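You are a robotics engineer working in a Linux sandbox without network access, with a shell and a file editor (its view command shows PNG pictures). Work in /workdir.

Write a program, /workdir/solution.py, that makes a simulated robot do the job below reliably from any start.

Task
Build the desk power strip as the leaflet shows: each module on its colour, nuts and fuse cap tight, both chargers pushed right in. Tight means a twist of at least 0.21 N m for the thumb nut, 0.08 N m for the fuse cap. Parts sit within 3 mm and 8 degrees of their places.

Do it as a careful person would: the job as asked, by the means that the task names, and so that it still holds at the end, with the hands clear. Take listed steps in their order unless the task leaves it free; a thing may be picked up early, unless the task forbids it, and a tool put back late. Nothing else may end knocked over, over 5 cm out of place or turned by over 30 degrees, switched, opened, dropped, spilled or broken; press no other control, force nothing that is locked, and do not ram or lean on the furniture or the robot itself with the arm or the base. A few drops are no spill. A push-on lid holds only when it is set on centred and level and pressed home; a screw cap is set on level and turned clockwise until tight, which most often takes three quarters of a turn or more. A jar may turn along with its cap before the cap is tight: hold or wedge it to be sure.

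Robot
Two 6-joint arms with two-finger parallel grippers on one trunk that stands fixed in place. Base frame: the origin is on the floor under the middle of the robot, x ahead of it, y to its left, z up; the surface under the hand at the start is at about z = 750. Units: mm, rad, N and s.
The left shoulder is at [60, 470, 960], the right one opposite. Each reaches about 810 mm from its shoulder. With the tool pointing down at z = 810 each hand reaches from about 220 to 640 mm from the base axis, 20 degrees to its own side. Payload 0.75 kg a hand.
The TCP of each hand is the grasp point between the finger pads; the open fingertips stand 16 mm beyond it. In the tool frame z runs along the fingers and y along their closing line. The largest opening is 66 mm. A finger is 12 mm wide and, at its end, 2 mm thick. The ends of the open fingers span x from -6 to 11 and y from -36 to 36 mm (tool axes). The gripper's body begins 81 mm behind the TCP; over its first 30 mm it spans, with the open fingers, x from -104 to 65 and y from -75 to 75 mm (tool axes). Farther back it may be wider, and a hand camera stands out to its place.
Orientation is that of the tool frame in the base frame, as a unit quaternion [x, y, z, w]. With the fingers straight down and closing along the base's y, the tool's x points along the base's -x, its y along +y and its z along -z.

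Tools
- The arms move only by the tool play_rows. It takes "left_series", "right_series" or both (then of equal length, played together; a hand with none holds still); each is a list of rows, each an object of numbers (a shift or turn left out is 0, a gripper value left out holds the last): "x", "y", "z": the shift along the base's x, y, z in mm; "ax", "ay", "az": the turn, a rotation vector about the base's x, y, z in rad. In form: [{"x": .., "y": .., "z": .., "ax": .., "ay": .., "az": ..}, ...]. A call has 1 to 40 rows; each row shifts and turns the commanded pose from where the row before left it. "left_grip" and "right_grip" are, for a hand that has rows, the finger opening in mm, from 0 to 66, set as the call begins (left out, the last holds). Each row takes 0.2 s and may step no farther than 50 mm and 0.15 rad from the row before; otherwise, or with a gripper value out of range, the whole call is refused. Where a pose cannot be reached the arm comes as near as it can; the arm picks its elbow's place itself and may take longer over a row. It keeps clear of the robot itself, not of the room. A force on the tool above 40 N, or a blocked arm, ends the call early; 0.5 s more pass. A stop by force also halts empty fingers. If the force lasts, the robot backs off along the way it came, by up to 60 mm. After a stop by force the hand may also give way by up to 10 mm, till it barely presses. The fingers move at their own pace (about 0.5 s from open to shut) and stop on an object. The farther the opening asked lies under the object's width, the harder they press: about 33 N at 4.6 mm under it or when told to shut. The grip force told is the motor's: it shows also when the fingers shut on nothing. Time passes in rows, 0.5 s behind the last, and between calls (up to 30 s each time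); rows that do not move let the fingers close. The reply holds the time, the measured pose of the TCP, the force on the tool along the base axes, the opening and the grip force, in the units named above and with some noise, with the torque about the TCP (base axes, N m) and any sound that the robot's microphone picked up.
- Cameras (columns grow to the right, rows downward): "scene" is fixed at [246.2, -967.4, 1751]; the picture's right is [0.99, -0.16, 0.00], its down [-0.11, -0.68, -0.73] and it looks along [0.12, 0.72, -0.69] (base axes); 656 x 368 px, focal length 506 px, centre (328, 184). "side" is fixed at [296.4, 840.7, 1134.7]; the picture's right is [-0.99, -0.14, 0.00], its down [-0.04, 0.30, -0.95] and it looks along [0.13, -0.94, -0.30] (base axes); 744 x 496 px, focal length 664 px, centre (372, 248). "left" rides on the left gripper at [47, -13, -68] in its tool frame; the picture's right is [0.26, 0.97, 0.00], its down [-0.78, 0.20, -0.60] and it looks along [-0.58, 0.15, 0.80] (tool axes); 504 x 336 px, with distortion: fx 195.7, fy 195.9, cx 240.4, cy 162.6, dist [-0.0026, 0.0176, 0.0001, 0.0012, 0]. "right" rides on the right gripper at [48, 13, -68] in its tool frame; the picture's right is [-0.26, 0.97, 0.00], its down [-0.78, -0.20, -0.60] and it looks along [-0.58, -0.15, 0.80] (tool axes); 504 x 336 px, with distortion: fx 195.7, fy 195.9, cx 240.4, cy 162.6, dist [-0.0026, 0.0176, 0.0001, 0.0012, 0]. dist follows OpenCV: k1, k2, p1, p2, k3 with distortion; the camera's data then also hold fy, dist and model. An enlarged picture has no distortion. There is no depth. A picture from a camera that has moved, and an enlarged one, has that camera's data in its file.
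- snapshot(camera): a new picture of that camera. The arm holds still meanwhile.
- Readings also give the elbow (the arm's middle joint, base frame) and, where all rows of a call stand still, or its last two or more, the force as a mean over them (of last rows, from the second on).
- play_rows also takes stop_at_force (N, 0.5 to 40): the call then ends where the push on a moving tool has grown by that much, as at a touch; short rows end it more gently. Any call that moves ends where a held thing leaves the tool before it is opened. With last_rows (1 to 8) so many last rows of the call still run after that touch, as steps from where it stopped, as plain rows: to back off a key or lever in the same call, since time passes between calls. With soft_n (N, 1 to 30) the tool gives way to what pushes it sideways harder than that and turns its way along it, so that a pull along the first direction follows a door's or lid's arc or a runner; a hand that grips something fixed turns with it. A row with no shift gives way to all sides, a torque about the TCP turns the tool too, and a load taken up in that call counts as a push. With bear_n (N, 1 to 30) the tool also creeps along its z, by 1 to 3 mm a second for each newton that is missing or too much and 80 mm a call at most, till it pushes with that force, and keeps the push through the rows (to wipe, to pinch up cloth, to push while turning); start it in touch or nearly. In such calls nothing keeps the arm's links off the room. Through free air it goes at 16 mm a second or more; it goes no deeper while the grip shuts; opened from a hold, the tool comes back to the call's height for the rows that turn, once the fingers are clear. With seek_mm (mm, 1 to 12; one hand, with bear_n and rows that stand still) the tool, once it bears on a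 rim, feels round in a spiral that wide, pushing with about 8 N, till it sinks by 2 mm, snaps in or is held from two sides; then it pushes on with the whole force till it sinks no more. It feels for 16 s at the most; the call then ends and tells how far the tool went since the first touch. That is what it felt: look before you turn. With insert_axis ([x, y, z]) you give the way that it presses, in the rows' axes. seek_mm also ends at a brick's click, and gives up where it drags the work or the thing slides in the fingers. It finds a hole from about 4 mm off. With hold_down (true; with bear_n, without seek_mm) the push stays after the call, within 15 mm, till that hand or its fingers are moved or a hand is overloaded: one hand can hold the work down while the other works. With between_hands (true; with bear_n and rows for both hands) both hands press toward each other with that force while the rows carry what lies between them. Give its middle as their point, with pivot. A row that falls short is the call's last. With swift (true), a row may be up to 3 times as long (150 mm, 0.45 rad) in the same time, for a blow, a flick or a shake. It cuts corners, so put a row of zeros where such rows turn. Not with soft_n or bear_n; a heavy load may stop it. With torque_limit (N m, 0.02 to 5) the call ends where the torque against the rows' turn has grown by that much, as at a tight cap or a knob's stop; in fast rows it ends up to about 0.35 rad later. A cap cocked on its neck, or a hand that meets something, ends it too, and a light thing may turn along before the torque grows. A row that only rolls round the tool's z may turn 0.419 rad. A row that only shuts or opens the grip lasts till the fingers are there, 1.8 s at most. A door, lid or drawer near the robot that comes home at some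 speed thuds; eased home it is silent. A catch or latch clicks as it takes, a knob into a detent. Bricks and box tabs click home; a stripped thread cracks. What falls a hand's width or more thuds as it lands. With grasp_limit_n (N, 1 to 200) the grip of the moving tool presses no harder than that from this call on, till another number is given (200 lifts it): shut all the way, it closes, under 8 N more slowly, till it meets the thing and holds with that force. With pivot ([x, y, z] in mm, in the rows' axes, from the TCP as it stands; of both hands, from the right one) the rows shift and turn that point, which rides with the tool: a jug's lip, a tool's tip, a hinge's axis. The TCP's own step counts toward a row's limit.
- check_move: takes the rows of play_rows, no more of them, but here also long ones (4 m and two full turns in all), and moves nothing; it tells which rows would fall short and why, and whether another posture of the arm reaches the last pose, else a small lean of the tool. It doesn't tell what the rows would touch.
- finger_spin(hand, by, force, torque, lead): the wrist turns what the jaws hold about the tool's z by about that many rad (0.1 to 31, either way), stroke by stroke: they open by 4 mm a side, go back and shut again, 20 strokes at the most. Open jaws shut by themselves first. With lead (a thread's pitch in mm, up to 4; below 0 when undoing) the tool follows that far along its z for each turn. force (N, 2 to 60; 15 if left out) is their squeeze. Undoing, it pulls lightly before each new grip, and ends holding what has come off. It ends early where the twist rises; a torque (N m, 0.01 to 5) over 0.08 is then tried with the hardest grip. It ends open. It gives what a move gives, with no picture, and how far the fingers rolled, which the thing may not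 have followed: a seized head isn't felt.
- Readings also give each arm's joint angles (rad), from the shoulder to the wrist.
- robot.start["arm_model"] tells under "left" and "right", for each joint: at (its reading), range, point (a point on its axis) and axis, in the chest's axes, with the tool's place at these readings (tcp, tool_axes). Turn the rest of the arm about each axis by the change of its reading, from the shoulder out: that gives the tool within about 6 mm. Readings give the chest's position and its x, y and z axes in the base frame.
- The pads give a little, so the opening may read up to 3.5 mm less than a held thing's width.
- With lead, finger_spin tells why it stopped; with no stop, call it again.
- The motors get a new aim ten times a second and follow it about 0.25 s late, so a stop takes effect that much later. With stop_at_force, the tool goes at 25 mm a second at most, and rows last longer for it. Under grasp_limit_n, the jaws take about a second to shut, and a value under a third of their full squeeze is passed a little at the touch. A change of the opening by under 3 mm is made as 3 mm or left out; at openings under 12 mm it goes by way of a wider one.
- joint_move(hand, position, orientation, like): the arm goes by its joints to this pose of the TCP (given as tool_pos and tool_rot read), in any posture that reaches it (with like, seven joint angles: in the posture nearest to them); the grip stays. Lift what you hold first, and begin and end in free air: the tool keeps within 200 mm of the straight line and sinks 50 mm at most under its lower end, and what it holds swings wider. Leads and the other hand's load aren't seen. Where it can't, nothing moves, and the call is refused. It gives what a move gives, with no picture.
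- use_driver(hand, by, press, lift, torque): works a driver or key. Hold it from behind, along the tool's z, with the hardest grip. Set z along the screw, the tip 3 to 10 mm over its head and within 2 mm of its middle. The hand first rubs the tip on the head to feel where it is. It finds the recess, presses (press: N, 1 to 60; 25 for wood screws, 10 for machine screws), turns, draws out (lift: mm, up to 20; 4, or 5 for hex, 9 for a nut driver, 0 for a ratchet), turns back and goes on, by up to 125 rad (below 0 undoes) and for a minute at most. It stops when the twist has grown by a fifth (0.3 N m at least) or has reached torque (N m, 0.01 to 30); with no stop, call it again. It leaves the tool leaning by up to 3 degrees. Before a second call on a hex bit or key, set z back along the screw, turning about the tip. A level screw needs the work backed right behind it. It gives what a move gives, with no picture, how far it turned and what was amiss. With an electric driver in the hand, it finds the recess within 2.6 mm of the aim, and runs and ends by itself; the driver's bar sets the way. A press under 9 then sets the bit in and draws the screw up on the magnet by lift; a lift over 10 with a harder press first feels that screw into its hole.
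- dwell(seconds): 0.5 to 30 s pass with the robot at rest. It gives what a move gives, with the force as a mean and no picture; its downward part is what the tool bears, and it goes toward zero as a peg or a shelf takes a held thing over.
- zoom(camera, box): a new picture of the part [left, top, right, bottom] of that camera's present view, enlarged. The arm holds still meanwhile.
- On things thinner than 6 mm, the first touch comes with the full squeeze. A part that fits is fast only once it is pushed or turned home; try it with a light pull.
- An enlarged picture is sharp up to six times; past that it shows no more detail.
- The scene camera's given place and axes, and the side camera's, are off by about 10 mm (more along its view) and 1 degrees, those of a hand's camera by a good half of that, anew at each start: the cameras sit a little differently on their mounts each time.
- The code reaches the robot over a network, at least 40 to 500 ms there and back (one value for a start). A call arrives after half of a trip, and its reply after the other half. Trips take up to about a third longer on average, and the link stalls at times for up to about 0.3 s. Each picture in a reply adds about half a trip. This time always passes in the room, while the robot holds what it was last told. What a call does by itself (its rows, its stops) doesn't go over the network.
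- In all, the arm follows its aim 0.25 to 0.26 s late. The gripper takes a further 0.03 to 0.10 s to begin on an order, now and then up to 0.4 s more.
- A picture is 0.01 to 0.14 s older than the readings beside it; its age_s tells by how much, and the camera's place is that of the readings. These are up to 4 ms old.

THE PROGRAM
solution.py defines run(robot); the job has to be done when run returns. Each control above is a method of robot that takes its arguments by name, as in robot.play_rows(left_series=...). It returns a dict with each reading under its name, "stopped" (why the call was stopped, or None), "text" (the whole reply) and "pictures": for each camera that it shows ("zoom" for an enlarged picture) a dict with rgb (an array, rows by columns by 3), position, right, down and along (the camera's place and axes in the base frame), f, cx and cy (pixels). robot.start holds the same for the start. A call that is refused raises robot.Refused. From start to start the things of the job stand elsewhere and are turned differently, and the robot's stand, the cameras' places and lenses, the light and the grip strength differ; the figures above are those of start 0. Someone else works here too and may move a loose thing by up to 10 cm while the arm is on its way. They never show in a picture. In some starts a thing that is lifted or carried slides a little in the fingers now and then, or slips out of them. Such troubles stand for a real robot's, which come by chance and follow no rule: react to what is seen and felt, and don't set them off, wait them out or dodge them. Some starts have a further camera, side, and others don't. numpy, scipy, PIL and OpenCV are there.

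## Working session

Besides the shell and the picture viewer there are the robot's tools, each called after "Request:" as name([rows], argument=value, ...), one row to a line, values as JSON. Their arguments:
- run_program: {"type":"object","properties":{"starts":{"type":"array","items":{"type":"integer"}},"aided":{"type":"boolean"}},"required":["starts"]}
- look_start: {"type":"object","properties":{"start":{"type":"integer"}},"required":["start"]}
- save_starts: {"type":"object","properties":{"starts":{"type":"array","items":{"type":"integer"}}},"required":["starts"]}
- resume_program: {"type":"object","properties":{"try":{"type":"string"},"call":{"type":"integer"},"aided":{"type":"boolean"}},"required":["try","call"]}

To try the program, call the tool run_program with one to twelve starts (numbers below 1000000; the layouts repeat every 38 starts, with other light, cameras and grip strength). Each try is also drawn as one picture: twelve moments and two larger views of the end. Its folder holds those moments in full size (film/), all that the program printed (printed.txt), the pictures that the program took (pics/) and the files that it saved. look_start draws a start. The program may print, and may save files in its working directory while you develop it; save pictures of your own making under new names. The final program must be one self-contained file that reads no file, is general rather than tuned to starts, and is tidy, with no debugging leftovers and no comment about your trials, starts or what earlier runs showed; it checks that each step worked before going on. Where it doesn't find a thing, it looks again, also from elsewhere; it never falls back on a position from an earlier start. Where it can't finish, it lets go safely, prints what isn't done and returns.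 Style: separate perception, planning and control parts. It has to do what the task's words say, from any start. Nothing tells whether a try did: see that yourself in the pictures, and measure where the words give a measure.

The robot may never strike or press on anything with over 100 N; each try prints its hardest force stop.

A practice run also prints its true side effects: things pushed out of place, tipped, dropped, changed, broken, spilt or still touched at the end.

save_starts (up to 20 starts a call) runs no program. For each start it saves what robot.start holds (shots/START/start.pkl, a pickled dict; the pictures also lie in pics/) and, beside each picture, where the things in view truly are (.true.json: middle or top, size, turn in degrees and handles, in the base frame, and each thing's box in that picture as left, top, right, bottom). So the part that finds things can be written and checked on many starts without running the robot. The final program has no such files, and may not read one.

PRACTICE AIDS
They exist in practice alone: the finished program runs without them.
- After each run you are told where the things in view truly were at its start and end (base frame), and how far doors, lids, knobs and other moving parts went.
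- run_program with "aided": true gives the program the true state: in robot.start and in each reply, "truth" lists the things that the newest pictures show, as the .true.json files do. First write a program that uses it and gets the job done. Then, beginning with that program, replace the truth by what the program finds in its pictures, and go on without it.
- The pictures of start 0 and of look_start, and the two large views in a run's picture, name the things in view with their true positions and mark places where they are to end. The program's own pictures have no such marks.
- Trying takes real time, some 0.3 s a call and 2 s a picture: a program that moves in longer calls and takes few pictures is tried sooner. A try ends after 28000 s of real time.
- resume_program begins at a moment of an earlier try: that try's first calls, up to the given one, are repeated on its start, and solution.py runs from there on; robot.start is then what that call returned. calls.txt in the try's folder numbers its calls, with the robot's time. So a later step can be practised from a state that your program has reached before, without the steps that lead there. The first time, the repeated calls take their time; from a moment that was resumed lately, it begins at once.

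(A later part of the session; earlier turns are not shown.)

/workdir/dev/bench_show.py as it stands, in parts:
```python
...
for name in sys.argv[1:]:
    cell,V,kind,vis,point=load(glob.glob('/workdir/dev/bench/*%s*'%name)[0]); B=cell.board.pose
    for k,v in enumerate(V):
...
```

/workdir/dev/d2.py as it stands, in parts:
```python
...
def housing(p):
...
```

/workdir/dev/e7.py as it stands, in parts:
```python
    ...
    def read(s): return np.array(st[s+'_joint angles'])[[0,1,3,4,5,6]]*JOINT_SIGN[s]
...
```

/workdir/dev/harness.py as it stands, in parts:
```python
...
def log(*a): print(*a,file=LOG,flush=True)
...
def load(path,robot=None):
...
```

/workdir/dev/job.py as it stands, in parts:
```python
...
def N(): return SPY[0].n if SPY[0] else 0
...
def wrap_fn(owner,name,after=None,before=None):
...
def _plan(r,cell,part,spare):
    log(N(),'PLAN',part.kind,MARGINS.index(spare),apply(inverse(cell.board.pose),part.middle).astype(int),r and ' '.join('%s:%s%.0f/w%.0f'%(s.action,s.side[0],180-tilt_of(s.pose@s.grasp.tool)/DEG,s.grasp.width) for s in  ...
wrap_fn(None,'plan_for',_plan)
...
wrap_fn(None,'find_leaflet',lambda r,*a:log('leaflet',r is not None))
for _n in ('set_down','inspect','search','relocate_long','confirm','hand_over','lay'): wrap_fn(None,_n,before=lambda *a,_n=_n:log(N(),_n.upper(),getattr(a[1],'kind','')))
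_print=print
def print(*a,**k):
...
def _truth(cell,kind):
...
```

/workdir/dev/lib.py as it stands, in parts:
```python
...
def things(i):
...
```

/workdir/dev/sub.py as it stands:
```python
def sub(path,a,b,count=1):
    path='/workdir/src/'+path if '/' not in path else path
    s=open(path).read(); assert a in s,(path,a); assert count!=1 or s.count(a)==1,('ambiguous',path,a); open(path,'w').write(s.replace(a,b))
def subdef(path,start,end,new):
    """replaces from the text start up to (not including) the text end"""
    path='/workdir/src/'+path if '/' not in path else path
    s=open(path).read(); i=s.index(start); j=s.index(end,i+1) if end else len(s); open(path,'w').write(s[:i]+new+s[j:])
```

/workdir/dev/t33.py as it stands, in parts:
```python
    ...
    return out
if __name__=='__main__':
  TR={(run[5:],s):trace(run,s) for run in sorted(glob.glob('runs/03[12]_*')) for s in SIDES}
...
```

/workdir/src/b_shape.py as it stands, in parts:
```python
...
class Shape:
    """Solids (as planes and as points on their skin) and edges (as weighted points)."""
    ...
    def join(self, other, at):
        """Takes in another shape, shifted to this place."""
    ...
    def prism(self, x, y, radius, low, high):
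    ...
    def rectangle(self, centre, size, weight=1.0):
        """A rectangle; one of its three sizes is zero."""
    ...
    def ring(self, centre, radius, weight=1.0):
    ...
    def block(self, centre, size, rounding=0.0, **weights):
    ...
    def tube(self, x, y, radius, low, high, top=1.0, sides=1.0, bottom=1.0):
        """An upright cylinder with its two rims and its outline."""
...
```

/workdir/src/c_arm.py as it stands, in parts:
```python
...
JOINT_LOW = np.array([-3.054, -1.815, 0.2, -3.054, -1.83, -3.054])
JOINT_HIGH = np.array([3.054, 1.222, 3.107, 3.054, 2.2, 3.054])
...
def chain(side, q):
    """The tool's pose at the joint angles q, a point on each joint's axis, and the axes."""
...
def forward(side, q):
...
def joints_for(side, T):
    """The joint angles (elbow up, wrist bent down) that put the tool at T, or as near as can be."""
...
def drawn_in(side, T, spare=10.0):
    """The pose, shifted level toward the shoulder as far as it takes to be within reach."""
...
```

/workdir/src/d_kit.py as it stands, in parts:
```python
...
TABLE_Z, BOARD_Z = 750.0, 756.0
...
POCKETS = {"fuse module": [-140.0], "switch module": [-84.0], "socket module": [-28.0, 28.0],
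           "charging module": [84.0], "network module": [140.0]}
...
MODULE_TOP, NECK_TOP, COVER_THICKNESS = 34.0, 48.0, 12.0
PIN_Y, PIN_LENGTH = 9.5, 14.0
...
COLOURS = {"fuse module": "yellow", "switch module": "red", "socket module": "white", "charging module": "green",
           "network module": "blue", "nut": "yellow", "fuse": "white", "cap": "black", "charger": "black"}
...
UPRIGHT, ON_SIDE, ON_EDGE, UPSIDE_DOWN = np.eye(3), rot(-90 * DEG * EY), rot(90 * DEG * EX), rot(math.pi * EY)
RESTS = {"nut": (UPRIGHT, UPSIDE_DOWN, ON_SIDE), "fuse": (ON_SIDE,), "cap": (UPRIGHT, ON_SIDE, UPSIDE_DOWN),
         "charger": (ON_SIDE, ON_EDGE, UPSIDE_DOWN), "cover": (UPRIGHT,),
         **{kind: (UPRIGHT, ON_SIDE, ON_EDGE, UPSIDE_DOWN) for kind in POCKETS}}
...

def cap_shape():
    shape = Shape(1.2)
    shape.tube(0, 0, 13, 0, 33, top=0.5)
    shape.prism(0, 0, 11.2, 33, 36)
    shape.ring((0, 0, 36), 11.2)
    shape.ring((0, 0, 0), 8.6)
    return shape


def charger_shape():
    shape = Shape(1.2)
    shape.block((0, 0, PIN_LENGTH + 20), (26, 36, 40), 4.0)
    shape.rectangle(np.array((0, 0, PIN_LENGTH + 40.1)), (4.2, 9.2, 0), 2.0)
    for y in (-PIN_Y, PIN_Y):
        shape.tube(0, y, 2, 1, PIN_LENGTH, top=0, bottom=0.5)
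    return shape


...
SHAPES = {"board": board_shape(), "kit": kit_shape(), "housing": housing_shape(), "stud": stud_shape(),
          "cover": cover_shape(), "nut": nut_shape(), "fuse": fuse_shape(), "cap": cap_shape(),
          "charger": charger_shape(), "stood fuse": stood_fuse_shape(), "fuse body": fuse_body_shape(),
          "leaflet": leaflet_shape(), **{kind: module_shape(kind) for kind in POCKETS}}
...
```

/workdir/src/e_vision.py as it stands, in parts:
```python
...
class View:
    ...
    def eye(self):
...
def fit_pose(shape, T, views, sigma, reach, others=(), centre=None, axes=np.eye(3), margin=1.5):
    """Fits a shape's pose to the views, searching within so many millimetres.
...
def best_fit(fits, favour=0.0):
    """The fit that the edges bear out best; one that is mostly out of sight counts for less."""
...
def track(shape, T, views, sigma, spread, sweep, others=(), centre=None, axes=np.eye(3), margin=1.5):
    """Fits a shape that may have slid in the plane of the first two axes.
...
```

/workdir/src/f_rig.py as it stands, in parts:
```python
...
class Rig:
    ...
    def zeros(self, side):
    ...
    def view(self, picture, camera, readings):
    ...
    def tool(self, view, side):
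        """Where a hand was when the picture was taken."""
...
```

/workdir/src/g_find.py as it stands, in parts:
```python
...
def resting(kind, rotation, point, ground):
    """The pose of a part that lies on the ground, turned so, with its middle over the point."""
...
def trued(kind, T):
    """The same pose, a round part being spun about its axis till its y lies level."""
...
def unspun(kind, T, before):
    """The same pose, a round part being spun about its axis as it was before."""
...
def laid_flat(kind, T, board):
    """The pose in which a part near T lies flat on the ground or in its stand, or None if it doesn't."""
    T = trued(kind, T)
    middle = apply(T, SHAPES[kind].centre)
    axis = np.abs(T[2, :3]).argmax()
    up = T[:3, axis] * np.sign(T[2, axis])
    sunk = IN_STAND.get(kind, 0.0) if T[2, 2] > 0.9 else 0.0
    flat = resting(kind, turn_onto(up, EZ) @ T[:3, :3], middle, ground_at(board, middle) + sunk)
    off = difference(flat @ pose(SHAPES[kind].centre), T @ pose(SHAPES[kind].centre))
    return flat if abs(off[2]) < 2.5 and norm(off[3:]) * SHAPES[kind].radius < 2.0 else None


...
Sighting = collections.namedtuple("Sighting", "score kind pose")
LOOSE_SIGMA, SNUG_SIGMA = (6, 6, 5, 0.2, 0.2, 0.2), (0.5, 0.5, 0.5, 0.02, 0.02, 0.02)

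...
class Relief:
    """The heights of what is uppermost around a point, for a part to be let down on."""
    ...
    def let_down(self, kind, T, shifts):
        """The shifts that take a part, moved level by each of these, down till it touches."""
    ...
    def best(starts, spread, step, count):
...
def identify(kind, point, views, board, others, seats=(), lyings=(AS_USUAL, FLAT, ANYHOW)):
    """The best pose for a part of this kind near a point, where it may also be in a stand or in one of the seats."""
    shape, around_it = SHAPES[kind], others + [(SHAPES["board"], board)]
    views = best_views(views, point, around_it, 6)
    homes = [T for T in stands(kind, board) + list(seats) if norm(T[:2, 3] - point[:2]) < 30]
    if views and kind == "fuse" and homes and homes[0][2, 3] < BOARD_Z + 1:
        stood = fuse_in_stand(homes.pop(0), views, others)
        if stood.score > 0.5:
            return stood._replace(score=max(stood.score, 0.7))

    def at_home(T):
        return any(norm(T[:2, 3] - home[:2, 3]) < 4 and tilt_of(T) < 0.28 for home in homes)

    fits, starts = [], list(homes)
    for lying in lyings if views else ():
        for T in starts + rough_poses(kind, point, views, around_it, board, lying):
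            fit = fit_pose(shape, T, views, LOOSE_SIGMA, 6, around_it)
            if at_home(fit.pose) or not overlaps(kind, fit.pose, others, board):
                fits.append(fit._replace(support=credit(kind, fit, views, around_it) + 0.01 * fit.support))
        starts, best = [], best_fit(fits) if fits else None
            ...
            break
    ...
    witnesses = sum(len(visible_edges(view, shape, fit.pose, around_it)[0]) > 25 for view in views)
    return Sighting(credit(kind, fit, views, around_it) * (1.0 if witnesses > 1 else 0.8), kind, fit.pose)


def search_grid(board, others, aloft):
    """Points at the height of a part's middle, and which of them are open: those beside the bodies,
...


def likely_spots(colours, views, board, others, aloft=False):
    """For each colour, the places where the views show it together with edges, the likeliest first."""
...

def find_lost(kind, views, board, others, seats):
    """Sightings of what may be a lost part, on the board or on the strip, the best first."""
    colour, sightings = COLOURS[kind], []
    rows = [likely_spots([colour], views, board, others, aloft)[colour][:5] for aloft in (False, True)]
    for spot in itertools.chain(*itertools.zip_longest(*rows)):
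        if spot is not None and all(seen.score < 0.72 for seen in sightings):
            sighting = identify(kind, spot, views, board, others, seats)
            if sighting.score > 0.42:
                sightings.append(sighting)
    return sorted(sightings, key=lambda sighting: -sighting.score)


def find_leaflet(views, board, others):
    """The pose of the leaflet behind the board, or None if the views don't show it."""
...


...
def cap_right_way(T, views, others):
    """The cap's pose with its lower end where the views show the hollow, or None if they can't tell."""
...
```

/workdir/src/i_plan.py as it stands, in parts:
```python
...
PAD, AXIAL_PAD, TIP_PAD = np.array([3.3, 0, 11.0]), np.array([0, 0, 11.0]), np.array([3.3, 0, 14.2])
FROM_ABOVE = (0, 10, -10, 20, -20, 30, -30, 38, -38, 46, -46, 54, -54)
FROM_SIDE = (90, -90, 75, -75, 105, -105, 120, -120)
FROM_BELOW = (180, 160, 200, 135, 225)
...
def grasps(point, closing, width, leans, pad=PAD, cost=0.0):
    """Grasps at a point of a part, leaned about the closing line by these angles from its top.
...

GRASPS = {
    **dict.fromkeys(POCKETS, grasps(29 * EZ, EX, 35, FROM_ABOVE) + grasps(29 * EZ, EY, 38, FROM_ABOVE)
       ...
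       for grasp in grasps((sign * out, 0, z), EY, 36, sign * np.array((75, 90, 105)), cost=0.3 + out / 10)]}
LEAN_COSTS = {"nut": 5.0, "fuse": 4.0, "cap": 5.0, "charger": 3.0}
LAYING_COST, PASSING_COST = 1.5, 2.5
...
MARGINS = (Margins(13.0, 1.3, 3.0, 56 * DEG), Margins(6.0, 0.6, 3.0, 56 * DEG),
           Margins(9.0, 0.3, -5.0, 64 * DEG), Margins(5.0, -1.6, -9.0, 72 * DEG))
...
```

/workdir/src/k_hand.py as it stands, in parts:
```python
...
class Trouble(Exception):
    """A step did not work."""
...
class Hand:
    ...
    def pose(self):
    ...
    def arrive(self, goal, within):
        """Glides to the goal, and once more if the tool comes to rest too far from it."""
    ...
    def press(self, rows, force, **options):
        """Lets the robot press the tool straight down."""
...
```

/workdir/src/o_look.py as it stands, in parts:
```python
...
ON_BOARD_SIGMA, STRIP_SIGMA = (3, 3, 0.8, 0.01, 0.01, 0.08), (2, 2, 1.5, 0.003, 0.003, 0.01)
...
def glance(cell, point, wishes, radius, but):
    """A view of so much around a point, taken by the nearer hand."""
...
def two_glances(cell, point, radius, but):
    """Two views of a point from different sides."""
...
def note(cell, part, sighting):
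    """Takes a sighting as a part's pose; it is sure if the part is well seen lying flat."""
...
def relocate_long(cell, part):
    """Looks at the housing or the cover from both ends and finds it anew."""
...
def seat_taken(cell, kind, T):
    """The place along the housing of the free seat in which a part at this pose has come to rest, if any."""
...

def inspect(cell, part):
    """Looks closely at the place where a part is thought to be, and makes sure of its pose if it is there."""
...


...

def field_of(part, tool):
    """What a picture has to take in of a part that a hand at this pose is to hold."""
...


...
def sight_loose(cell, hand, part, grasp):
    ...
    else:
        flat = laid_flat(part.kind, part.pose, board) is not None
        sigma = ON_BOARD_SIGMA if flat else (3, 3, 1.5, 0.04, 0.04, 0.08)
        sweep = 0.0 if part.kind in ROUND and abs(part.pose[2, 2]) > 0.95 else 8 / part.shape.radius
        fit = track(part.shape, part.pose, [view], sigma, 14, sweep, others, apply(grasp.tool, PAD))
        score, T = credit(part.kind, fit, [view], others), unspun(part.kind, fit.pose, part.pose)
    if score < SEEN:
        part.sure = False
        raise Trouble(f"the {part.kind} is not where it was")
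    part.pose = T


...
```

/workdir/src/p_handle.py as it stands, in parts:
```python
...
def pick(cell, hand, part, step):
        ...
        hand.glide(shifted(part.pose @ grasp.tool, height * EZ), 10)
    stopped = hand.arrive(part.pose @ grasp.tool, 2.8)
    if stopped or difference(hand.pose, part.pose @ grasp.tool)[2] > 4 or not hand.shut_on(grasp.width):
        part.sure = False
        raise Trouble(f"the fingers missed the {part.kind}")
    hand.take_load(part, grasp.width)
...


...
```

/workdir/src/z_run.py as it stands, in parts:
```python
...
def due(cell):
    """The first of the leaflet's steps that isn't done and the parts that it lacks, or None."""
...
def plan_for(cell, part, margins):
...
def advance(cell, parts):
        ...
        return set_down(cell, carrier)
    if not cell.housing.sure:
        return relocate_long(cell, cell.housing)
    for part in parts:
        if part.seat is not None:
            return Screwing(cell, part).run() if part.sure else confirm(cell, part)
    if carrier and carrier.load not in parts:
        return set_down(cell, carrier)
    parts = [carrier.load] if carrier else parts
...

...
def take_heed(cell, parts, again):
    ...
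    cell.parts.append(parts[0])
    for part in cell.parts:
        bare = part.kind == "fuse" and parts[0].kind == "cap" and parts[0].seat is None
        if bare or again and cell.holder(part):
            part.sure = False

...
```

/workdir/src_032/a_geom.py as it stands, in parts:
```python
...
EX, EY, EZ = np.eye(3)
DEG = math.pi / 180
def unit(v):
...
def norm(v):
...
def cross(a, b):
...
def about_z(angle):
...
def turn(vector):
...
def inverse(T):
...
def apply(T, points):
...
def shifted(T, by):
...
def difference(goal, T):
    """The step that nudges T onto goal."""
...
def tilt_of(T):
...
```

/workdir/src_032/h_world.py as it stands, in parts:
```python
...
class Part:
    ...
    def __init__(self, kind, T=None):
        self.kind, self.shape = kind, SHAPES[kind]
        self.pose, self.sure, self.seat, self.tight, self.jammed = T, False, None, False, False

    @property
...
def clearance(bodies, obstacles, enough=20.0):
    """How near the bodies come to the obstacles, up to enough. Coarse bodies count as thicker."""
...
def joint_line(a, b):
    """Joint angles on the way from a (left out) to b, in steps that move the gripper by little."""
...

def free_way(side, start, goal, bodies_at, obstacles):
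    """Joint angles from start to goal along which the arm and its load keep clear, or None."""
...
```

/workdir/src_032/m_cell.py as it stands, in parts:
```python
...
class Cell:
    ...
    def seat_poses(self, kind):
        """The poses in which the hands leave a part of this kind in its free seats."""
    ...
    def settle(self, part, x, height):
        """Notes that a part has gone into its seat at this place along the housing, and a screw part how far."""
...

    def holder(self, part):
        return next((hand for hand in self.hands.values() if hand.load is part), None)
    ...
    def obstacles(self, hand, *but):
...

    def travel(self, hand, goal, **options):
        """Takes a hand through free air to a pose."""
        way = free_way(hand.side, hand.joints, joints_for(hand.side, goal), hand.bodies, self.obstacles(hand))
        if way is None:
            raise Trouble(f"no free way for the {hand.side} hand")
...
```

View /tmp/m.png

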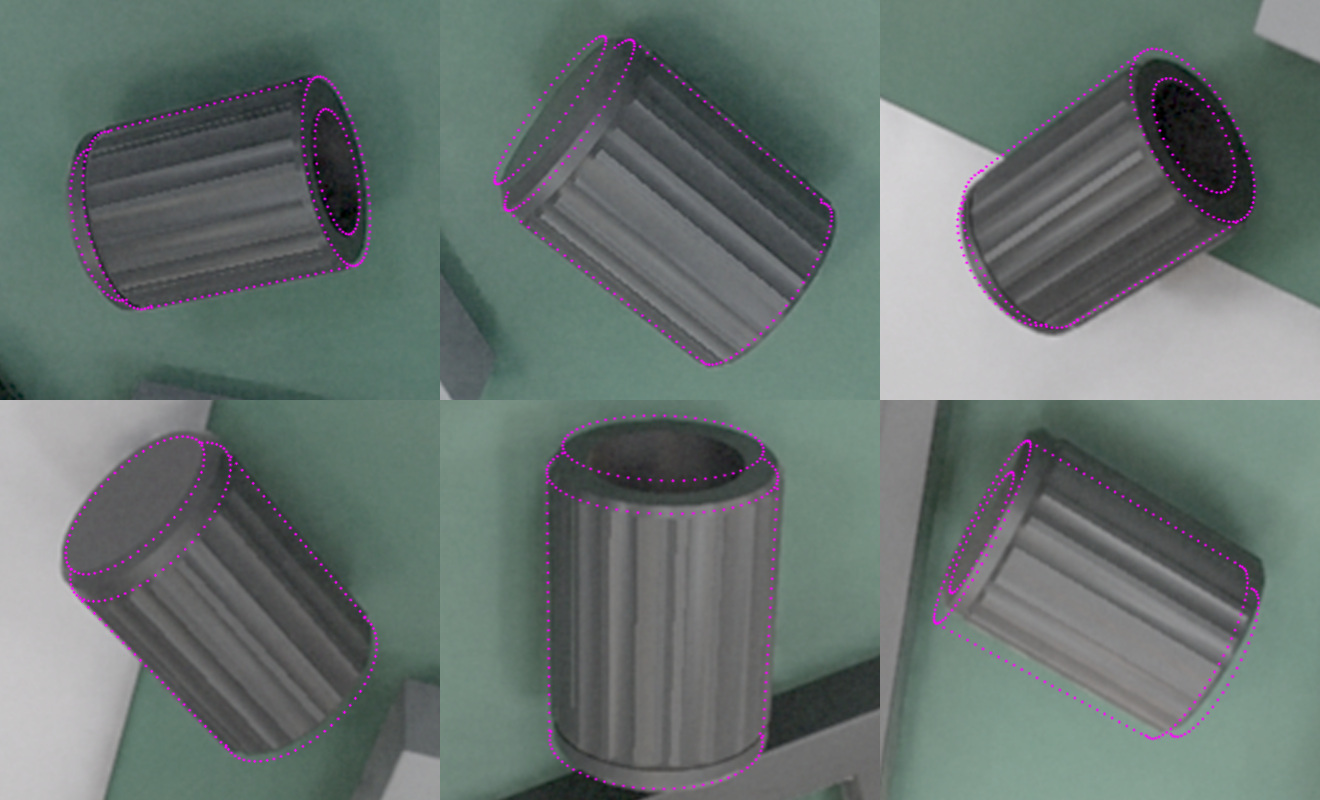

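```bash
cd /workdir; cat > /tmp/n.py <<'E'
exec(open('/workdir/dev/lib.py').read())
C=[c for f in glob.glob('/tmp/cands_*.pkl') for c in pickle.load(open(f,'rb'))]; K=[]
for want in ('52_0926_I','81_0998_I','81_1093_I','54_1087_I','54_1144_I','81_1007_I'):
    name,score,T,ok=[c for c in C if c[0]==want and c[3]][0]
    cell,V,kind,vis,point=load('/workdir/dev/bench/033-'+name+'.pkl'); sh=SHAPES[kind]; m=pose(sh.centre)
    F=[track(sh,S,V,LOOSE_SIGMA,5,0.1) for S in (T,T@m@turn(EY*math.pi)@inverse(m))]
    print(want,['%.2f'%f.support for f in F]); K.append((best_fit(F).pose,V,vis[0][0][2]))
def cap(rs,rb,zt,rc,rt,hole,L):
    shape = Shape(1.2)
    shape.tube(0, 0, rs, 2, 31, top=0,bottom=0); shape.prism(0,0,min(rb,rc),0,zt); shape.prism(0, 0, rt, zt, L)
    shape.ring((0, 0, L), rt); shape.ring((0,0,zt),rc,0.6); shape.ring((0,0,0),rb); shape.ring((0, 0, 0), hole)
    return shape
def ev(p):
    sh=cap(*p); F=[fit_pose(sh,T,V,LOOSE_SIGMA,2.5) for T,V,z in K]
    return np.mean([f.support for f in F]),[round(float(f.support),2) for f in F],[round(float(apply(f.pose,sh.centre)[2]-BOARD_Z-k[2]),1) for f,k in zip(F,K)]
p=np.array([13,12.6,34,12.6,11.2,8.6,36.]); best=ev(p); print(best)
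for it in range(2):
  for i in range(7):
    for d in (0.35,-0.35):
        while True:
            q=p.copy(); q[i]+=d*(2 if i in(2,6) else 1); r=ev(q)
            if r[0]>best[0]+0.002: p,best=q,r
            else: break
  print(p,best)
E
python3 /tmp/n.py
```

```text
52_0926_I ['0.65', '0.54']
81_0998_I ['0.54', '0.45']
81_1093_I ['0.47', '0.56']
54_1087_I ['0.64', '0.53']
54_1144_I ['0.58', '0.46']
81_1007_I ['0.54', '0.52']
(np.float64(0.629742193962472), [0.66, 0.63, 0.62, 0.67, 0.59, 0.61], [-0.9, 1.3, 0.4, 0.1, 0.4, 1.8])
[13.35 12.6  34.7  12.95 11.55  8.95 36.  ] (np.float64(0.7371949131363104), [0.73, 0.74, 0.72, 0.77, 0.76, 0.7], [-2.5, -1.5, -1.8, -1.3, -1.7, -1.3])
[13.35 12.6  34.7  12.95 11.55  8.95 36.  ] (np.float64(0.7371949131363104), [0.73, 0.74, 0.72, 0.77, 0.76, 0.7], [-2.5, -1.5, -1.8, -1.3, -1.7, -1.3])
```

```bash
cd /workdir; sed -i '/^p=np.array/,$d' /tmp/n.py; cat >> /tmp/n.py <<'E'
for p in [(13.1,12.5,34.7,12.8,11.4,8.85,36),(13.2,12.5,34.7,12.8,11.4,8.85,36),(13.2,12.5,34.7,12.5,11.4,8.85,36),(13.2,12.5,34.5,12.8,11.4,8.85,35.7),(13.2,12.5,34.7,12.8,11.4,8.6,36),(13.2,12.3,34.7,12.8,11.4,8.85,36)]: print(p,ev(p))
E
python3 /tmp/n.py | tail -6
cat > /tmp/n2.py <<'E'
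exec(open('/workdir/dev/lib.py').read())
C=[c for f in glob.glob('/tmp/cands_*.pkl') for c in pickle.load(open(f,'rb'))]; K=[]
for want in ('52_1100_I','54_1320_I','54_1395_I','81_1589_I'):
    name,score,T,ok=max([c for c in C if c[0]==want and c[3]],key=lambda c:c[1])
    cell,V,kind,vis,point=load('/workdir/dev/bench/033-'+name+'.pkl')
    lost=[p for p in cell.parts if p.kind==kind and not p.sure]
    K.append((T,V,vis[0][0][2],cell.things(*lost)))
def make(a,b,c,r,ux,uy,pr):
    shape = Shape(1.2)
    shape.block((0, 0, PIN_LENGTH + c/2), (a,b,c), r)
    shape.rectangle(np.array((0, 0, PIN_LENGTH + c+.1)), (ux,uy, 0), 2.0)
    for y in (-PIN_Y, PIN_Y):
        shape.tube(0, y, pr, 1, PIN_LENGTH, top=0, bottom=0.5)
    return shape
def ev(p):
    sh=make(*p); F=[fit_pose(sh,T,V,LOOSE_SIGMA,2.5,o) for T,V,z,o in K]
    return np.mean([f.support for f in F]),[round(float(f.support),2) for f in F],[round(float(apply(f.pose,sh.centre)[2]-BOARD_Z-k[2]),1) for f,k in zip(F,K)]
p=np.array([26,36,40,4,4.2,9.2,2.]); best=ev(p); print(best)
for it in range(2):
  for i in range(7):
    for d in (0.3,-0.3):
        while True:
            q=p.copy(); q[i]+=d*(2 if i in(3,) else 1); r=ev(q)
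            if r[0]>best[0]+0.003: p,best=q,r
            else: break
  print(p,best)
E
python3 /tmp/n2.py
```

```text
(13.1, 12.5, 34.7, 12.8, 11.4, 8.85, 36) (np.float64(0.6942849535954903), [0.7, 0.69, 0.68, 0.76, 0.69, 0.65], [-1.6, 0.2, -0.5, -0.5, -0.5, 0.6])
(13.2, 12.5, 34.7, 12.8, 11.4, 8.85, 36) (np.float64(0.712010115347487), [0.71, 0.72, 0.71, 0.73, 0.71, 0.68], [-1.6, -0.2, -0.8, -0.2, -0.7, 0.2])
(13.2, 12.5, 34.7, 12.5, 11.4, 8.85, 36) (np.float64(0.7029760922483484), [0.71, 0.71, 0.7, 0.75, 0.68, 0.67], [-1.4, 0.1, -0.9, -0.9, -0.6, 0.4])
(13.2, 12.5, 34.5, 12.8, 11.4, 8.85, 35.7) (np.float64(0.7325230550038063), [0.73, 0.75, 0.73, 0.76, 0.73, 0.71], [-0.7, 0.5, 0.1, 0.7, 0.2, 0.6])
(13.2, 12.5, 34.7, 12.8, 11.4, 8.6, 36) (np.float64(0.7091905403887789), [0.71, 0.71, 0.7, 0.73, 0.71, 0.68], [-1.5, -0.1, -0.7, -0.2, -0.7, 0.2])
(13.2, 12.3, 34.7, 12.8, 11.4, 8.85, 36) (np.float64(0.7145136974157716), [0.7, 0.71, 0.71, 0.75, 0.73, 0.68], [-1.2, 0.4, -0.3, 0.3, -0.1, 0.7])
(np.float64(0.715111986532419), [0.76, 0.69, 0.79, 0.62], [-4.0, -2.8, 0.8, -3.4])
[25.7 36.  40.   4.   4.2  9.2  1.7] (np.float64(0.7340130265370374), [0.74, 0.73, 0.81, 0.65], [-3.4, -2.5, 1.8, -3.5])
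[25.7 36.  40.   4.   4.2  9.2  1.7] (np.float64(0.7340130265370374), [0.74, 0.73, 0.81, 0.65], [-3.4, -2.5, 1.8, -3.5])
```

```bash
cd /workdir; python3 - <<'E'
exec(open('/workdir/dev/sub.py').read())
subdef('d_kit.py','def cap_shape():','def charger_shape','''def cap_shape():
    shape = Shape(1.2)
    shape.tube(0, 0, 13.2, 2, 31, top=0, bottom=0)
    shape.prism(0, 0, 12.5, 0, 34.5)
    shape.prism(0, 0, 11.4, 34.5, 35.7)
    for z, radius, weight in ((35.7, 11.4, 1.0), (34.5, 12.8, 0.6), (0, 12.5, 1.0), (0, 8.85, 1.0)):
        shape.ring((0, 0, z), radius, weight)
    return shape


''')
sub('g_find.py','return flat if abs(off[2]) < 2.5 and norm(off[3:]) * SHAPES[kind].radius < 2.0 else None',
    'return flat if -2.5 < off[2] < 5 and norm(off[3:]) * SHAPES[kind].radius < 2.0 else None')
subdef('g_find.py','def find_lost(','def find_leaflet','''def find_lost(kind, views, board, others, seats):
    """Sightings of what may be a lost part, on the board or on the strip, the likeliest first."""
    colour, sightings = COLOURS[kind], []
    rows = [likely_spots([colour], views, board, others, aloft)[colour][:4] for aloft in (False, True)]
    for spot in itertools.chain(*itertools.zip_longest(*rows)):
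        if spot is not None and all(likelihood(seen, board) < BEYOND_DOUBT for seen in sightings):
            sighting = identify(kind, spot, views, board, others, seats)
            if sighting.score > 0.42:
                sightings.append(sighting)
    return sorted(sightings, key=lambda sighting: -likelihood(sighting, board))


''')
sub('g_find.py','def search_grid(','''def likelihood(sighting, board):
    """A sighting's score, raised if the part lies flat on the ground, where little else looks like it."""
    flat = sighting.pose is not None and laid_flat(sighting.kind, sighting.pose, board) is not None
    return sighting.score + 0.18 * flat


def search_grid(''')
sub('g_find.py','''LOOSE_SIGMA, SNUG''','''BEYOND_DOUBT = 0.8
LOOSE_SIGMA, SNUG''')
sub('g_find.py','(1.0 if witnesses > 1 else 0.8)','(1.0 if witnesses > 1 else 0.75)')
subdef('o_look.py','def inspect(cell, part):','def field_of','''def close_look(cell, part, middle):
    """The sighting of a part near a point, from two close views that have it in their middle."""
    others, board = cell.things(cell.board, part), cell.board.pose
    for _ in range(2):
        views = two_glances(cell, middle, 62, part)
        sighting = identify(part.kind, middle, views, board, others, cell.seat_poses(part.kind))
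        aim, middle = middle, middle if sighting.pose is None else apply(sighting.pose, part.shape.centre)
        if sighting.score < 0.4 or norm(middle - aim) < 22:
            break
    return sighting


def adopt(cell, part, sighting):
    """Takes a close sighting as a part's pose if it is good enough. The part may have fallen into its seat."""
    if sighting.score < 0.53 or likelihood(sighting, cell.board.pose) < 0.58:
        return
    x = seat_taken(cell, part.kind, sighting.pose)
    if x is not None:
        return cell.settle(part, x, sighting.pose[2, 3] - BOARD_Z)
    note(cell, part, sighting)
    if part.kind == "cap":
        ends = [unit(sign * part.pose[:3, 2] + 0.9 * EZ) for sign in (-1, 1) if sign * part.pose[2, 2] > -0.7]
        views = [glance(cell, part.middle, [end], 35, part) for end in ends]
        T = cap_right_way(part.pose, views, cell.things(cell.board, part))
        if T is None:
            raise Trouble("the cap's open end is not to be made out")
        part.pose = trued("cap", T)
    part.sure = True


def search(cell, part, point, radius, sightings):
    """Looks for a part round a point, and adds to the sightings a close one of whatever else may be it."""
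    board, cell.explored = cell.board.pose, False
    try:
        views = two_glances(cell, point, radius, part)
    finally:
        cell.explored = True
    for guess in find_lost(part.kind, views, board, cell.things(cell.board, part), cell.seat_poses(part.kind))[:3]:
        middle = apply(guess.pose, part.shape.centre)
        if all(likelihood(seen, board) < BEYOND_DOUBT
               and (seen.score < 0.4 or norm(apply(seen.pose, part.shape.centre) - middle) > 10) for seen in sightings):
            sightings.append(close_look(cell, part, middle))


def locate(cell, part):
    """Makes sure of a loose part's pose: at its last place, round about, or anywhere on the board."""
    if part.kind == "cover":
        return relocate_long(cell, part)
    board, sightings = cell.board.pose, []
    regions = [(apply(board, (x, y, 40)), 170) for x, y in itertools.product((110, -110, 330, -330), (-60, 120))]
    if part.pose is not None:
        regions.sort(key=lambda region: norm(region[0] - part.middle))
        regions.insert(0, (np.r_[part.middle[:2], BOARD_Z + 40], 135))
        sightings.append(close_look(cell, part, part.middle))
    for count, (point, radius) in enumerate(regions):
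        if max([0] + [likelihood(seen, board) for seen in sightings]) > (0.64 if count else BEYOND_DOUBT - 0.05):
            break
        search(cell, part, point, radius, sightings)
    if sightings:
        adopt(cell, part, max(sightings, key=lambda seen: likelihood(seen, board)))
    if not part.sure:
        raise Trouble(f"the {part.kind} is not to be found")


''')
sub('o_look.py','''        flat = laid_flat(part.kind, part.pose, board) is not None
        sigma = ON_BOARD_SIGMA if flat else (3, 3, 1.5, 0.04, 0.04, 0.08)
''','''        flat = laid_flat(part.kind, part.pose, board)
        sigma = (3, 3, 1.5, 0.04, 0.04, 0.08) if flat is None else ON_BOARD_SIGMA
''')
sub('o_look.py','''unspun(part.kind, fit.pose, part.pose)
    if score''','''unspun(part.kind, fit.pose, part.pose)
        if flat is not None:
            middle, rest = apply(T, part.shape.centre), apply(flat, part.shape.centre)[2]
            excess = middle[2] - np.clip(middle[2], rest - 1.5, rest + 1.5)
            T = shifted(T, (middle - view.eye) * excess / (view.eye[2] - middle[2]))
    if score''')
# dropped parts
sub('h_world.py','''        self.pose, self.sure, self.seat, self.tight, self.jammed = T, False, None, False, False
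''','''        self.pose, self.seat = T, None
        self.sure = self.fallen = self.tight = self.jammed = False
''')
sub('k_hand.py','''            part.sure = False
            raise Trouble(f"the {part.kind} has left''','''            part.sure, part.fallen = False, True
            raise Trouble(f"the {part.kind} has left''')
sub('z_run.py','''    if not cell.housing.sure:
        return relocate_long(cell, cell.housing)
''','''    if not cell.housing.sure:
        return relocate_long(cell, cell.housing)
    for part in cell.parts:
        if part.fallen:
            part.fallen = False
            return locate(cell, part)
''')
sub('z_run.py','''    for part in cell.parts:
        bare =''','''    for part in cell.parts:
        if part.fallen:
            cell.let_fall(part)
        bare =''')
sub('m_cell.py','''    def holder(self, part):''','''    def let_fall(self, part):
        """Takes a part that has left a hand to lie on whatever is under it."""
        relief = Relief(part.middle, self.things(part), self.board.pose)
        part.pose = shifted(part.pose, np.minimum(relief.let_down(part.kind, part.pose, np.zeros((1, 3)))[0], 0))

    def holder(self, part):''')
subdef('h_world.py','def free_way(',None,'''def free_way(side, start, goal, bodies_at, obstacles, detour=(0, 0)):
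    """Joint angles from start to goal along which the arm and its load keep clear, or None.

    If it can, the way goes by its two ends shifted as the detour tells.
    """
    ends = [(q, clearance(bodies_at(q), obstacles, 22.0)) for q in (start, goal)]
    tools = [forward(side, q) for q in (start, goal)]

    def needed(q, most):
        here = forward(side, q)
        away = [np.abs(difference(here, tool)) @ (1, 1, 1, 60, 60, 60) for tool in tools]
        return min(most, *(room - 1.5 + most / 150 * way for (_, room), way in zip(ends, away)))

    def by_way_of(shifts):
        return [joints_for(side, drawn_in(side, shifted(tool, by))) for tool, by in zip(tools, shifts)]

    routes = [[]] + [by_way_of([lift * EZ] * 2) for lift in (40, 90, 160)]
    if np.any(detour):
        routes = [by_way_of(detour + lift * EZ) for lift in (0, 25, 50)] + routes
    routes += map(by_way_of, np.random.default_rng(0).normal((-60, 0, 100), (70, 80, 50), (40, 2, 3)))
    for most, route in itertools.product((18.0, 3.0), routes):
        corners = [start] + route + [goal]
        way = [q for a, b in zip(corners, corners[1:]) for q in joint_line(a, b)]
        if all(((q > JOINT_LOW) & (q < JOINT_HIGH)).all() for q in route) and all(
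                clearance(bodies_at(q), obstacles, 20.0) >= needed(q, most) for q in way):
            return way
    return None
''')
sub('m_cell.py','''        way = free_way(hand.side, hand.joints, joints_for(hand.side, goal), hand.bodies, self.obstacles(hand))
''','''        way = free_way(hand.side, hand.joints, joints_for(hand.side, goal), hand.bodies, self.obstacles(hand),
                       self.detour(hand, goal))
''')
sub('m_cell.py','''    def travel(self, hand, goal, **options):''','''    def detour(self, hand, goal):
        """The shifts of a way's ends that make a small load go along in front of the strip and not over it."""
        if not hand.load or hand.load.kind == "cover":
            return np.zeros((2, 3))
        ends = apply(inverse(self.housing.pose), [apply(T @ hand.grip, hand.load.shape.centre) for T in (hand.pose, goal)])
        return -np.outer(np.maximum(ends[:, 1] + 80, 0), self.housing.pose[:3, 1]) * (np.ptp(ends[:, 0]) > 40)

    def travel(self, hand, goal, **options):''')
E
grep -n "inspect" src/*.py dev/job.py | cut -c1-120; python3 dev/lint.py | grep -v "unused local"
```

```text
dev/job.py:37:    usual=sys._getframe(2).f_code.co_name=='inspect'
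dev/job.py:39:        log(N(),'  inspect' if usual else '  cand',kind,'score %.2f'%s.score,apply(inverse(board),apply(s.
dev/job.py:72:for _n in ('set_down','inspect','search','relocate_long','confirm','hand_over','lay'): wrap_fn(None,_n,bef
dev/job.py:113:wrap_fn(None,'inspect',lambda r,cell,part:_truth(cell,part.kind))
long lines 7 of 2970
```

```bash
cd /workdir; python3 - <<'E'
exec(open('/workdir/dev/sub.py').read())
sub('h_world.py','obstacles, detour=(0, 0)):','obstacles, detour):')
sub('h_world.py','''        self.pose, self.seat = T, None
''','''        self.pose, self.seat, self.searches = T, None, 0
''')
sub('o_look.py','''    for count, (point, radius) in enumerate(regions):
        if max([0] + [likelihood(seen, board) for seen in sightings]) > (0.64 if count else BEYOND_DOUBT - 0.05):
            break
        search(cell, part, point, radius, sightings)
''','''    enough = 0.75
    for point, radius in regions:
        if any(likelihood(seen, board) > enough for seen in sightings):
            break
        search(cell, part, point, radius, sightings)
        enough = min(0.64 + 0.05 * part.searches, 0.75)
    part.searches += 1
''')
sub('o_look.py','''    """Makes sure of a loose part's pose: at its last place, round about, or anywhere on the board."""''',
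'''    """Makes sure of a loose part's pose: at its last place, round about, or anywhere on the board.

    The oftener the part has been sought, the surer a sighting has to be to end the search.
    """''')
s=open('/workdir/dev/job.py').read()
s=s.replace("f_code.co_name=='inspect'","f_code.co_name=='close_look'").replace("('set_down','inspect','search'","('set_down','close_look','locate','search'").replace("wrap_fn(None,'inspect',lambda r,cell,part:_truth(cell,part.kind))","wrap_fn(None,'adopt',before=lambda cell,part,s:(log(N(),'ADOPT %.2f'%s.score,s.pose is not None and (apply(inverse(cell.board.pose),apply(s.pose,part.shape.centre)).round(0),int(tilt_of(s.pose)/DEG))),_truth(cell,part.kind)))")
s=s.replace("log(N(),_n.upper(),","log(N(),_n.upper().replace('CLOSE_LOOK','INSPECT'),")
open('/workdir/dev/job.py','w').write(s)
E
cat > dev/t40.py <<'E'
exec(open('/workdir/dev/lib.py').read())
def show(cell,part):
    for m in MARGINS:
        t=time.time(); r=plan_for(cell,part,m)
        if r or m is MARGINS[-1]:
            print('   ',MARGINS.index(m),r and ' '.join('%s:%s%.0f/w%.0f'%(s.action,s.side[0],180-tilt_of(s.pose@s.grasp.tool)/DEG,s.grasp.width) for s in r),'%.1f s'%(time.time()-t)); break
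if __name__=='__main__':
  for name in sys.argv[1:]:
    cell,V,kind,vis,point=load(glob.glob('/workdir/dev/bench/*%s*'%name)[0]); B=cell.board.pose
    for p in cell.parts+[cell.housing,cell.board,cell.leaflet]: p.shape=SHAPES[p.kind]
    lost=[q for q in cell.parts if q.kind==kind and not q.sure]; part=lost[0]
    for q in lost: q.pose=None
    s=identify(kind,apply(B,vis[0][0]),V,B,cell.things(cell.board)); note(cell,part,s)
    print(name,kind,'%.2f'%s.score,apply(inverse(B),part.middle).round(),part.middle.round(),int(tilt_of(part.pose)/DEG)); show(cell,part)
E
python3 dev/t40.py 78_0317 81_0414 54_1456 54_0377 52_0885 52_1100 54_1144 81_1093 81_0942
```

```text
78_0317 charging module 0.81 [81. 33. 45.] [ 444. -161.  801.] 90
    3 None 0.1 s
81_0414 socket module 0.68 [86. 42. 45.] [ 402. -168.  801.] 88
    3 None 0.1 s
54_1456 charger 0.66 [89. 28. 59.] [564.  15. 815.] 90
    0 pick:l29/w36 lay:l30/w36 pick:l44/w36 seat:l46/w36 0.1 s
54_0377 nut 0.86 [ -9. -11.   8.] [524. 113. 764.] 180
    0 pick:l20/w28 pass:r80/w28 seat:r20/w28 0.1 s
52_0885 fuse 0.71 [-98.  91.   3.] [602. 147. 759.] 89
    3 None 0.1 s
52_1100 charger 0.76 [ 86. 139.  13.] [652. -36. 769.] 90
    3 None 0.0 s
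54_1144 cap 0.73 [-46. -20.  13.] [514. 149. 769.] 89
    0 pick:l21/w26 pass:r27/w26 lay:r20/w26 pick:l10/w26 seat:l10/w26 0.1 s
81_1093 cap 0.72 [-71. 125.  13.] [486. -11. 769.] 89
    0 pick:r15/w26 pass:l45/w26 seat:l0/w26 0.2 s
81_0942 fuse 0.61 [-116.   24.   49.] [386.  34. 805.] 49
    0 pick:r28/w6 pass:l30/w6 seat:l0/w6 0.2 s
```

```bash
cd /workdir; cat > dev/t41.py <<'E'
exec(open('/workdir/dev/lib.py').read())
run=sys.argv[1]; N=int(sys.argv[2]); kinds=sys.argv[3:] or ['socket module','nut','fuse','cap','charger']
cs=sorted(int(os.path.basename(f)[1:-4]) for f in glob.glob(run+'/c*.pkl'))
for kind in kinds:
    for c in cs:
        cell,_=load(run+'/c%d.pkl'%c); d=due(cell)
        part=next((h.load for h in cell.hands.values() if h.load and h.load.kind==kind),None)
        if part: break
    for h in cell.hands.values(): h.load=None
    for p in cell.parts+[cell.housing,cell.board,cell.leaflet]:
        p.shape=SHAPES[p.kind]; p.__dict__.setdefault('fallen',False)
    B=cell.board.pose; H=cell.housing.pose; sh=part.shape; rng=np.random.default_rng(1); others=cell.things(cell.board,part); res=collections.defaultdict(list)
    for zone in ('front','wall','top'):
      for k in range(N):
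        rests=list(RESTS[kind]); i=k%len(rests); R=about_z(rng.uniform(0,7))@rests[i]
        for _ in range(50):
            x=rng.uniform(-215,215); ext=((sh.skin-sh.centre)@(H[:3,:3].T@R)[1]).max()
            y={'front':-29-ext-rng.uniform(10,90),'wall':-29-ext-rng.uniform(0,4),'top':rng.uniform(-15,15)}[zone]
            T=resting(kind,R,apply(H,(x,y,0)),BOARD_Z); dz=Relief(apply(T,sh.centre),others,B).let_down(kind,T,np.zeros((1,3)))[0]
            T=shifted(T,dz*(zone=='top'))
            if zone=='top' or dz[2]<1: break
        part.pose=trued(kind,T); part.sure=True
        lv=next((j for j,m in enumerate(MARGINS) if plan_for(cell,part,m)),'-')
        res[zone,i].append(str(lv))
    print(kind,'housing x %.0f'%H[0,3],' | '.join('%s%d:%s'%(z,i,''.join(v)) for (z,i),v in res.items()),flush=True)
E
export OMP_NUM_THREADS=1; timeout 550 python3 dev/t41.py runs/032_start61 24 > /tmp/a.txt 2>&1 & timeout 550 python3 dev/t41.py runs/032_start74 24 > /tmp/b.txt 2>&1; wait; cat /tmp/a.txt /tmp/b.txt
```

```text
socket module housing x 544 front0:000000 | front1:300001 | front2:000000 | front3:000000 | wall0:000000 | wall1:10-3-1 | wall2:-03-03 | wall3:000000 | top0:000000 | top1:000000 | top2:000000 | top3:000000
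nut housing x 545 front0:00000000 | front1:00000000 | front2:00000000 | wall0:00000000 | wall1:20000020 | wall2:33001331 | top0:00000000 | top1:00000000 | top2:00000000
fuse housing x 548 front0:003003000030000000000300 | wall0:-3--3-3-3--1--303-3----3 | top0:10003310030030-303323303
cap housing x 546 front0:00000000 | front1:00000000 | front2:00000000 | wall0:00000000 | wall1:00310003 | wall2:00000000 | top0:00000000 | top1:0-000000 | top2:00000000
charger housing x 549 front0:00000000 | front1:00000000 | front2:00000000 | wall0:1003000- | wall1:13000-00 | wall2:0122-003 | top0:0000000- | top1:00200000 | top2:00000000
socket module housing x 538 front0:000000 | front1:000001 | front2:000000 | front3:000000 | wall0:000000 | wall1:10-3-1 | wall2:-03-03 | wall3:000000 | top0:000000 | top1:000000 | top2:000000 | top3:000000
nut housing x 538 front0:00000000 | front1:00000000 | front2:00000000 | wall0:00000000 | wall1:20200020 | wall2:33001331 | top0:00000000 | top1:00000000 | top2:00000000
fuse housing x 540 front0:002002000030000000000300 | wall0:----3-3-3--1--303-3----3 | top0:100033100300303303323303
cap housing x 540 front0:00000000 | front1:00000000 | front2:00000000 | wall0:00000000 | wall1:00310003 | wall2:00000000 | top0:00000000 | top1:0-000000 | top2:00000000
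charger housing x 545 front0:00000000 | front1:00000000 | front2:00000000 | wall0:1003000- | wall1:11000-00 | wall2:0122-003 | top0:0000000- | top1:00200000 | top2:00000000
```

```bash
cd /workdir; python3 - <<'E'
exec(open('/workdir/dev/sub.py').read())
subdef('i_plan.py','GRASPS = {','LEAN_COSTS','''def module_grasps(kind):
    """From above; by the base; by the rim of the base; and, if the face is flat, between the face and the underside."""
    found = grasps(29 * EZ, EX, 35, FROM_ABOVE) + grasps(29 * EZ, EY, 38, FROM_ABOVE)
    for closing, width in ((EX, 42), (EY, 45)):
        found += grasps(10 * EZ, closing, width, FROM_SIDE + FROM_BELOW)
        found += grasps(10 * EZ + 14 * cross(closing, EZ), closing, width, (75, 90, 105), cost=1.2)
    if kind not in ("fuse module", "switch module"):
        found += [grasp._replace(tool=pose(MODULE_TOP / 2 * EZ, about_z(yaw * DEG) @ ON_EDGE) @ grasp.tool)
                  for yaw in (0, 90) for grasp in grasps(10 * EZ, EY, MODULE_TOP, (0, 20, -20, 40, -40), cost=0.8)]
    return found


GRASPS = {
    **{kind: module_grasps(kind) for kind in POCKETS},
    "cover": [grasp for x in (-112, -56, 56, 112) for grasp in grasps((x, 0, 7.8), EX, 19, FROM_ABOVE[:11])],
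    "nut": grasps(11 * EZ, EY, 28, FROM_ABOVE + FROM_SIDE, AXIAL_PAD) + grasps(8.5 * EZ, EY, 28, FROM_BELOW, AXIAL_PAD),
    "fuse": (grasps(26 * EZ, EY, 6.3, FROM_ABOVE) + grasps(7 * EZ, EY, 6.3, FROM_SIDE[:6], TIP_PAD)
             + grasps(7 * EZ, EY, 6.3, (120, -120, 135, -135), TIP_PAD, 0.5)),
    "cap": (grasps(28 * EZ, EY, 26, FROM_ABOVE, AXIAL_PAD) + grasps(10 * EZ, EY, 26, FROM_SIDE)
            + grasps(8 * EZ, EY, 26, FROM_BELOW, AXIAL_PAD)),
    "charger": [grasp for closing, width in ((EY, 36), (EX, 26))
                for grasp in grasps(43 * EZ, closing, width, FROM_ABOVE) + grasps(26 * EZ, closing, width, FROM_SIDE)]
    + grasps(25 * EZ, EX, 26, FROM_BELOW)
    + [grasp for z, out, sign in itertools.product((22, 34, 46), (0, 9.5), (-1, 1))
       for grasp in grasps((sign * out, 0, z), EY, 36, sign * np.array((75, 90, 105)), cost=0.3 + out / 10)]}
''')
sub('p_handle.py','''    stopped = hand.arrive(part.pose @ grasp.tool, 2.8)
''','''    stopped = hand.arrive(part.pose @ grasp.tool, 2.8)
    if part.kind == "fuse" and abs(part.pose[2, 2]) < 0.3 and not stopped:
        hand.press(3, 1)
''')
E
python3 - <<'E'
exec(open('/workdir/dev/lib.py').read())
for g in GRASPS['socket module'][39:43]+GRASPS['socket module'][-10::5]: print(apply(g.tool,PAD).round(1),g.tool[:3,2].round(2),g.tool[:3,1].round(2),g.width)
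E
python3 dev/t40.py 78_0317 81_0414;  python3 dev/t41.py runs/032_start61 24 "socket module" "switch module" fuse
```

```text
[  0. -14.  10.] [ 0.    0.97 -0.26] [1. 0. 0.] 42
[  0. -14.  10.] [ 0.  1. -0.] [1. 0. 0.] 42
[  0. -14.  10.] [0.   0.97 0.26] [1. 0. 0.] 42
[ 0.  0. 10.] [-1.  0. -0.] [0. 1. 0.] 45
[  0. -10.  17.] [ 0.  1. -0.] [0. 0. 1.] 34.0
[10. -0. 17.] [-1.  0. -0.] [-0.  0.  1.] 34.0
78_0317 charging module 0.81 [81. 33. 45.] [ 444. -161.  801.] 90
    0 pick:r13/w34 pass:l45/w35 lay:l0/w35 pick:r0/w35 seat:r0/w35 0.2 s
81_0414 socket module 0.68 [86. 42. 45.] [ 402. -168.  801.] 88
    0 pick:r10/w34 pass:l37/w38 seat:l30/w38 0.2 s
socket module housing x 544 front0:000000 | front1:000000 | front2:000000 | front3:000000 | wall0:000000 | wall1:001000 | wall2:000000 | wall3:000000 | top0:000000 | top1:000000 | top2:000000 | top3:000000
switch module housing x 544 front0:000000 | front1:000000 | front2:000000 | front3:000000 | wall0:000000 | wall1:001131 | wall2:103301 | wall3:000000 | top0:000000 | top1:000000 | top2:000000 | top3:000000
fuse housing x 548 front0:003003000030000000000300 | wall0:3333333-3-3133303-3-3--3 | top0:100033100300303303323303
```

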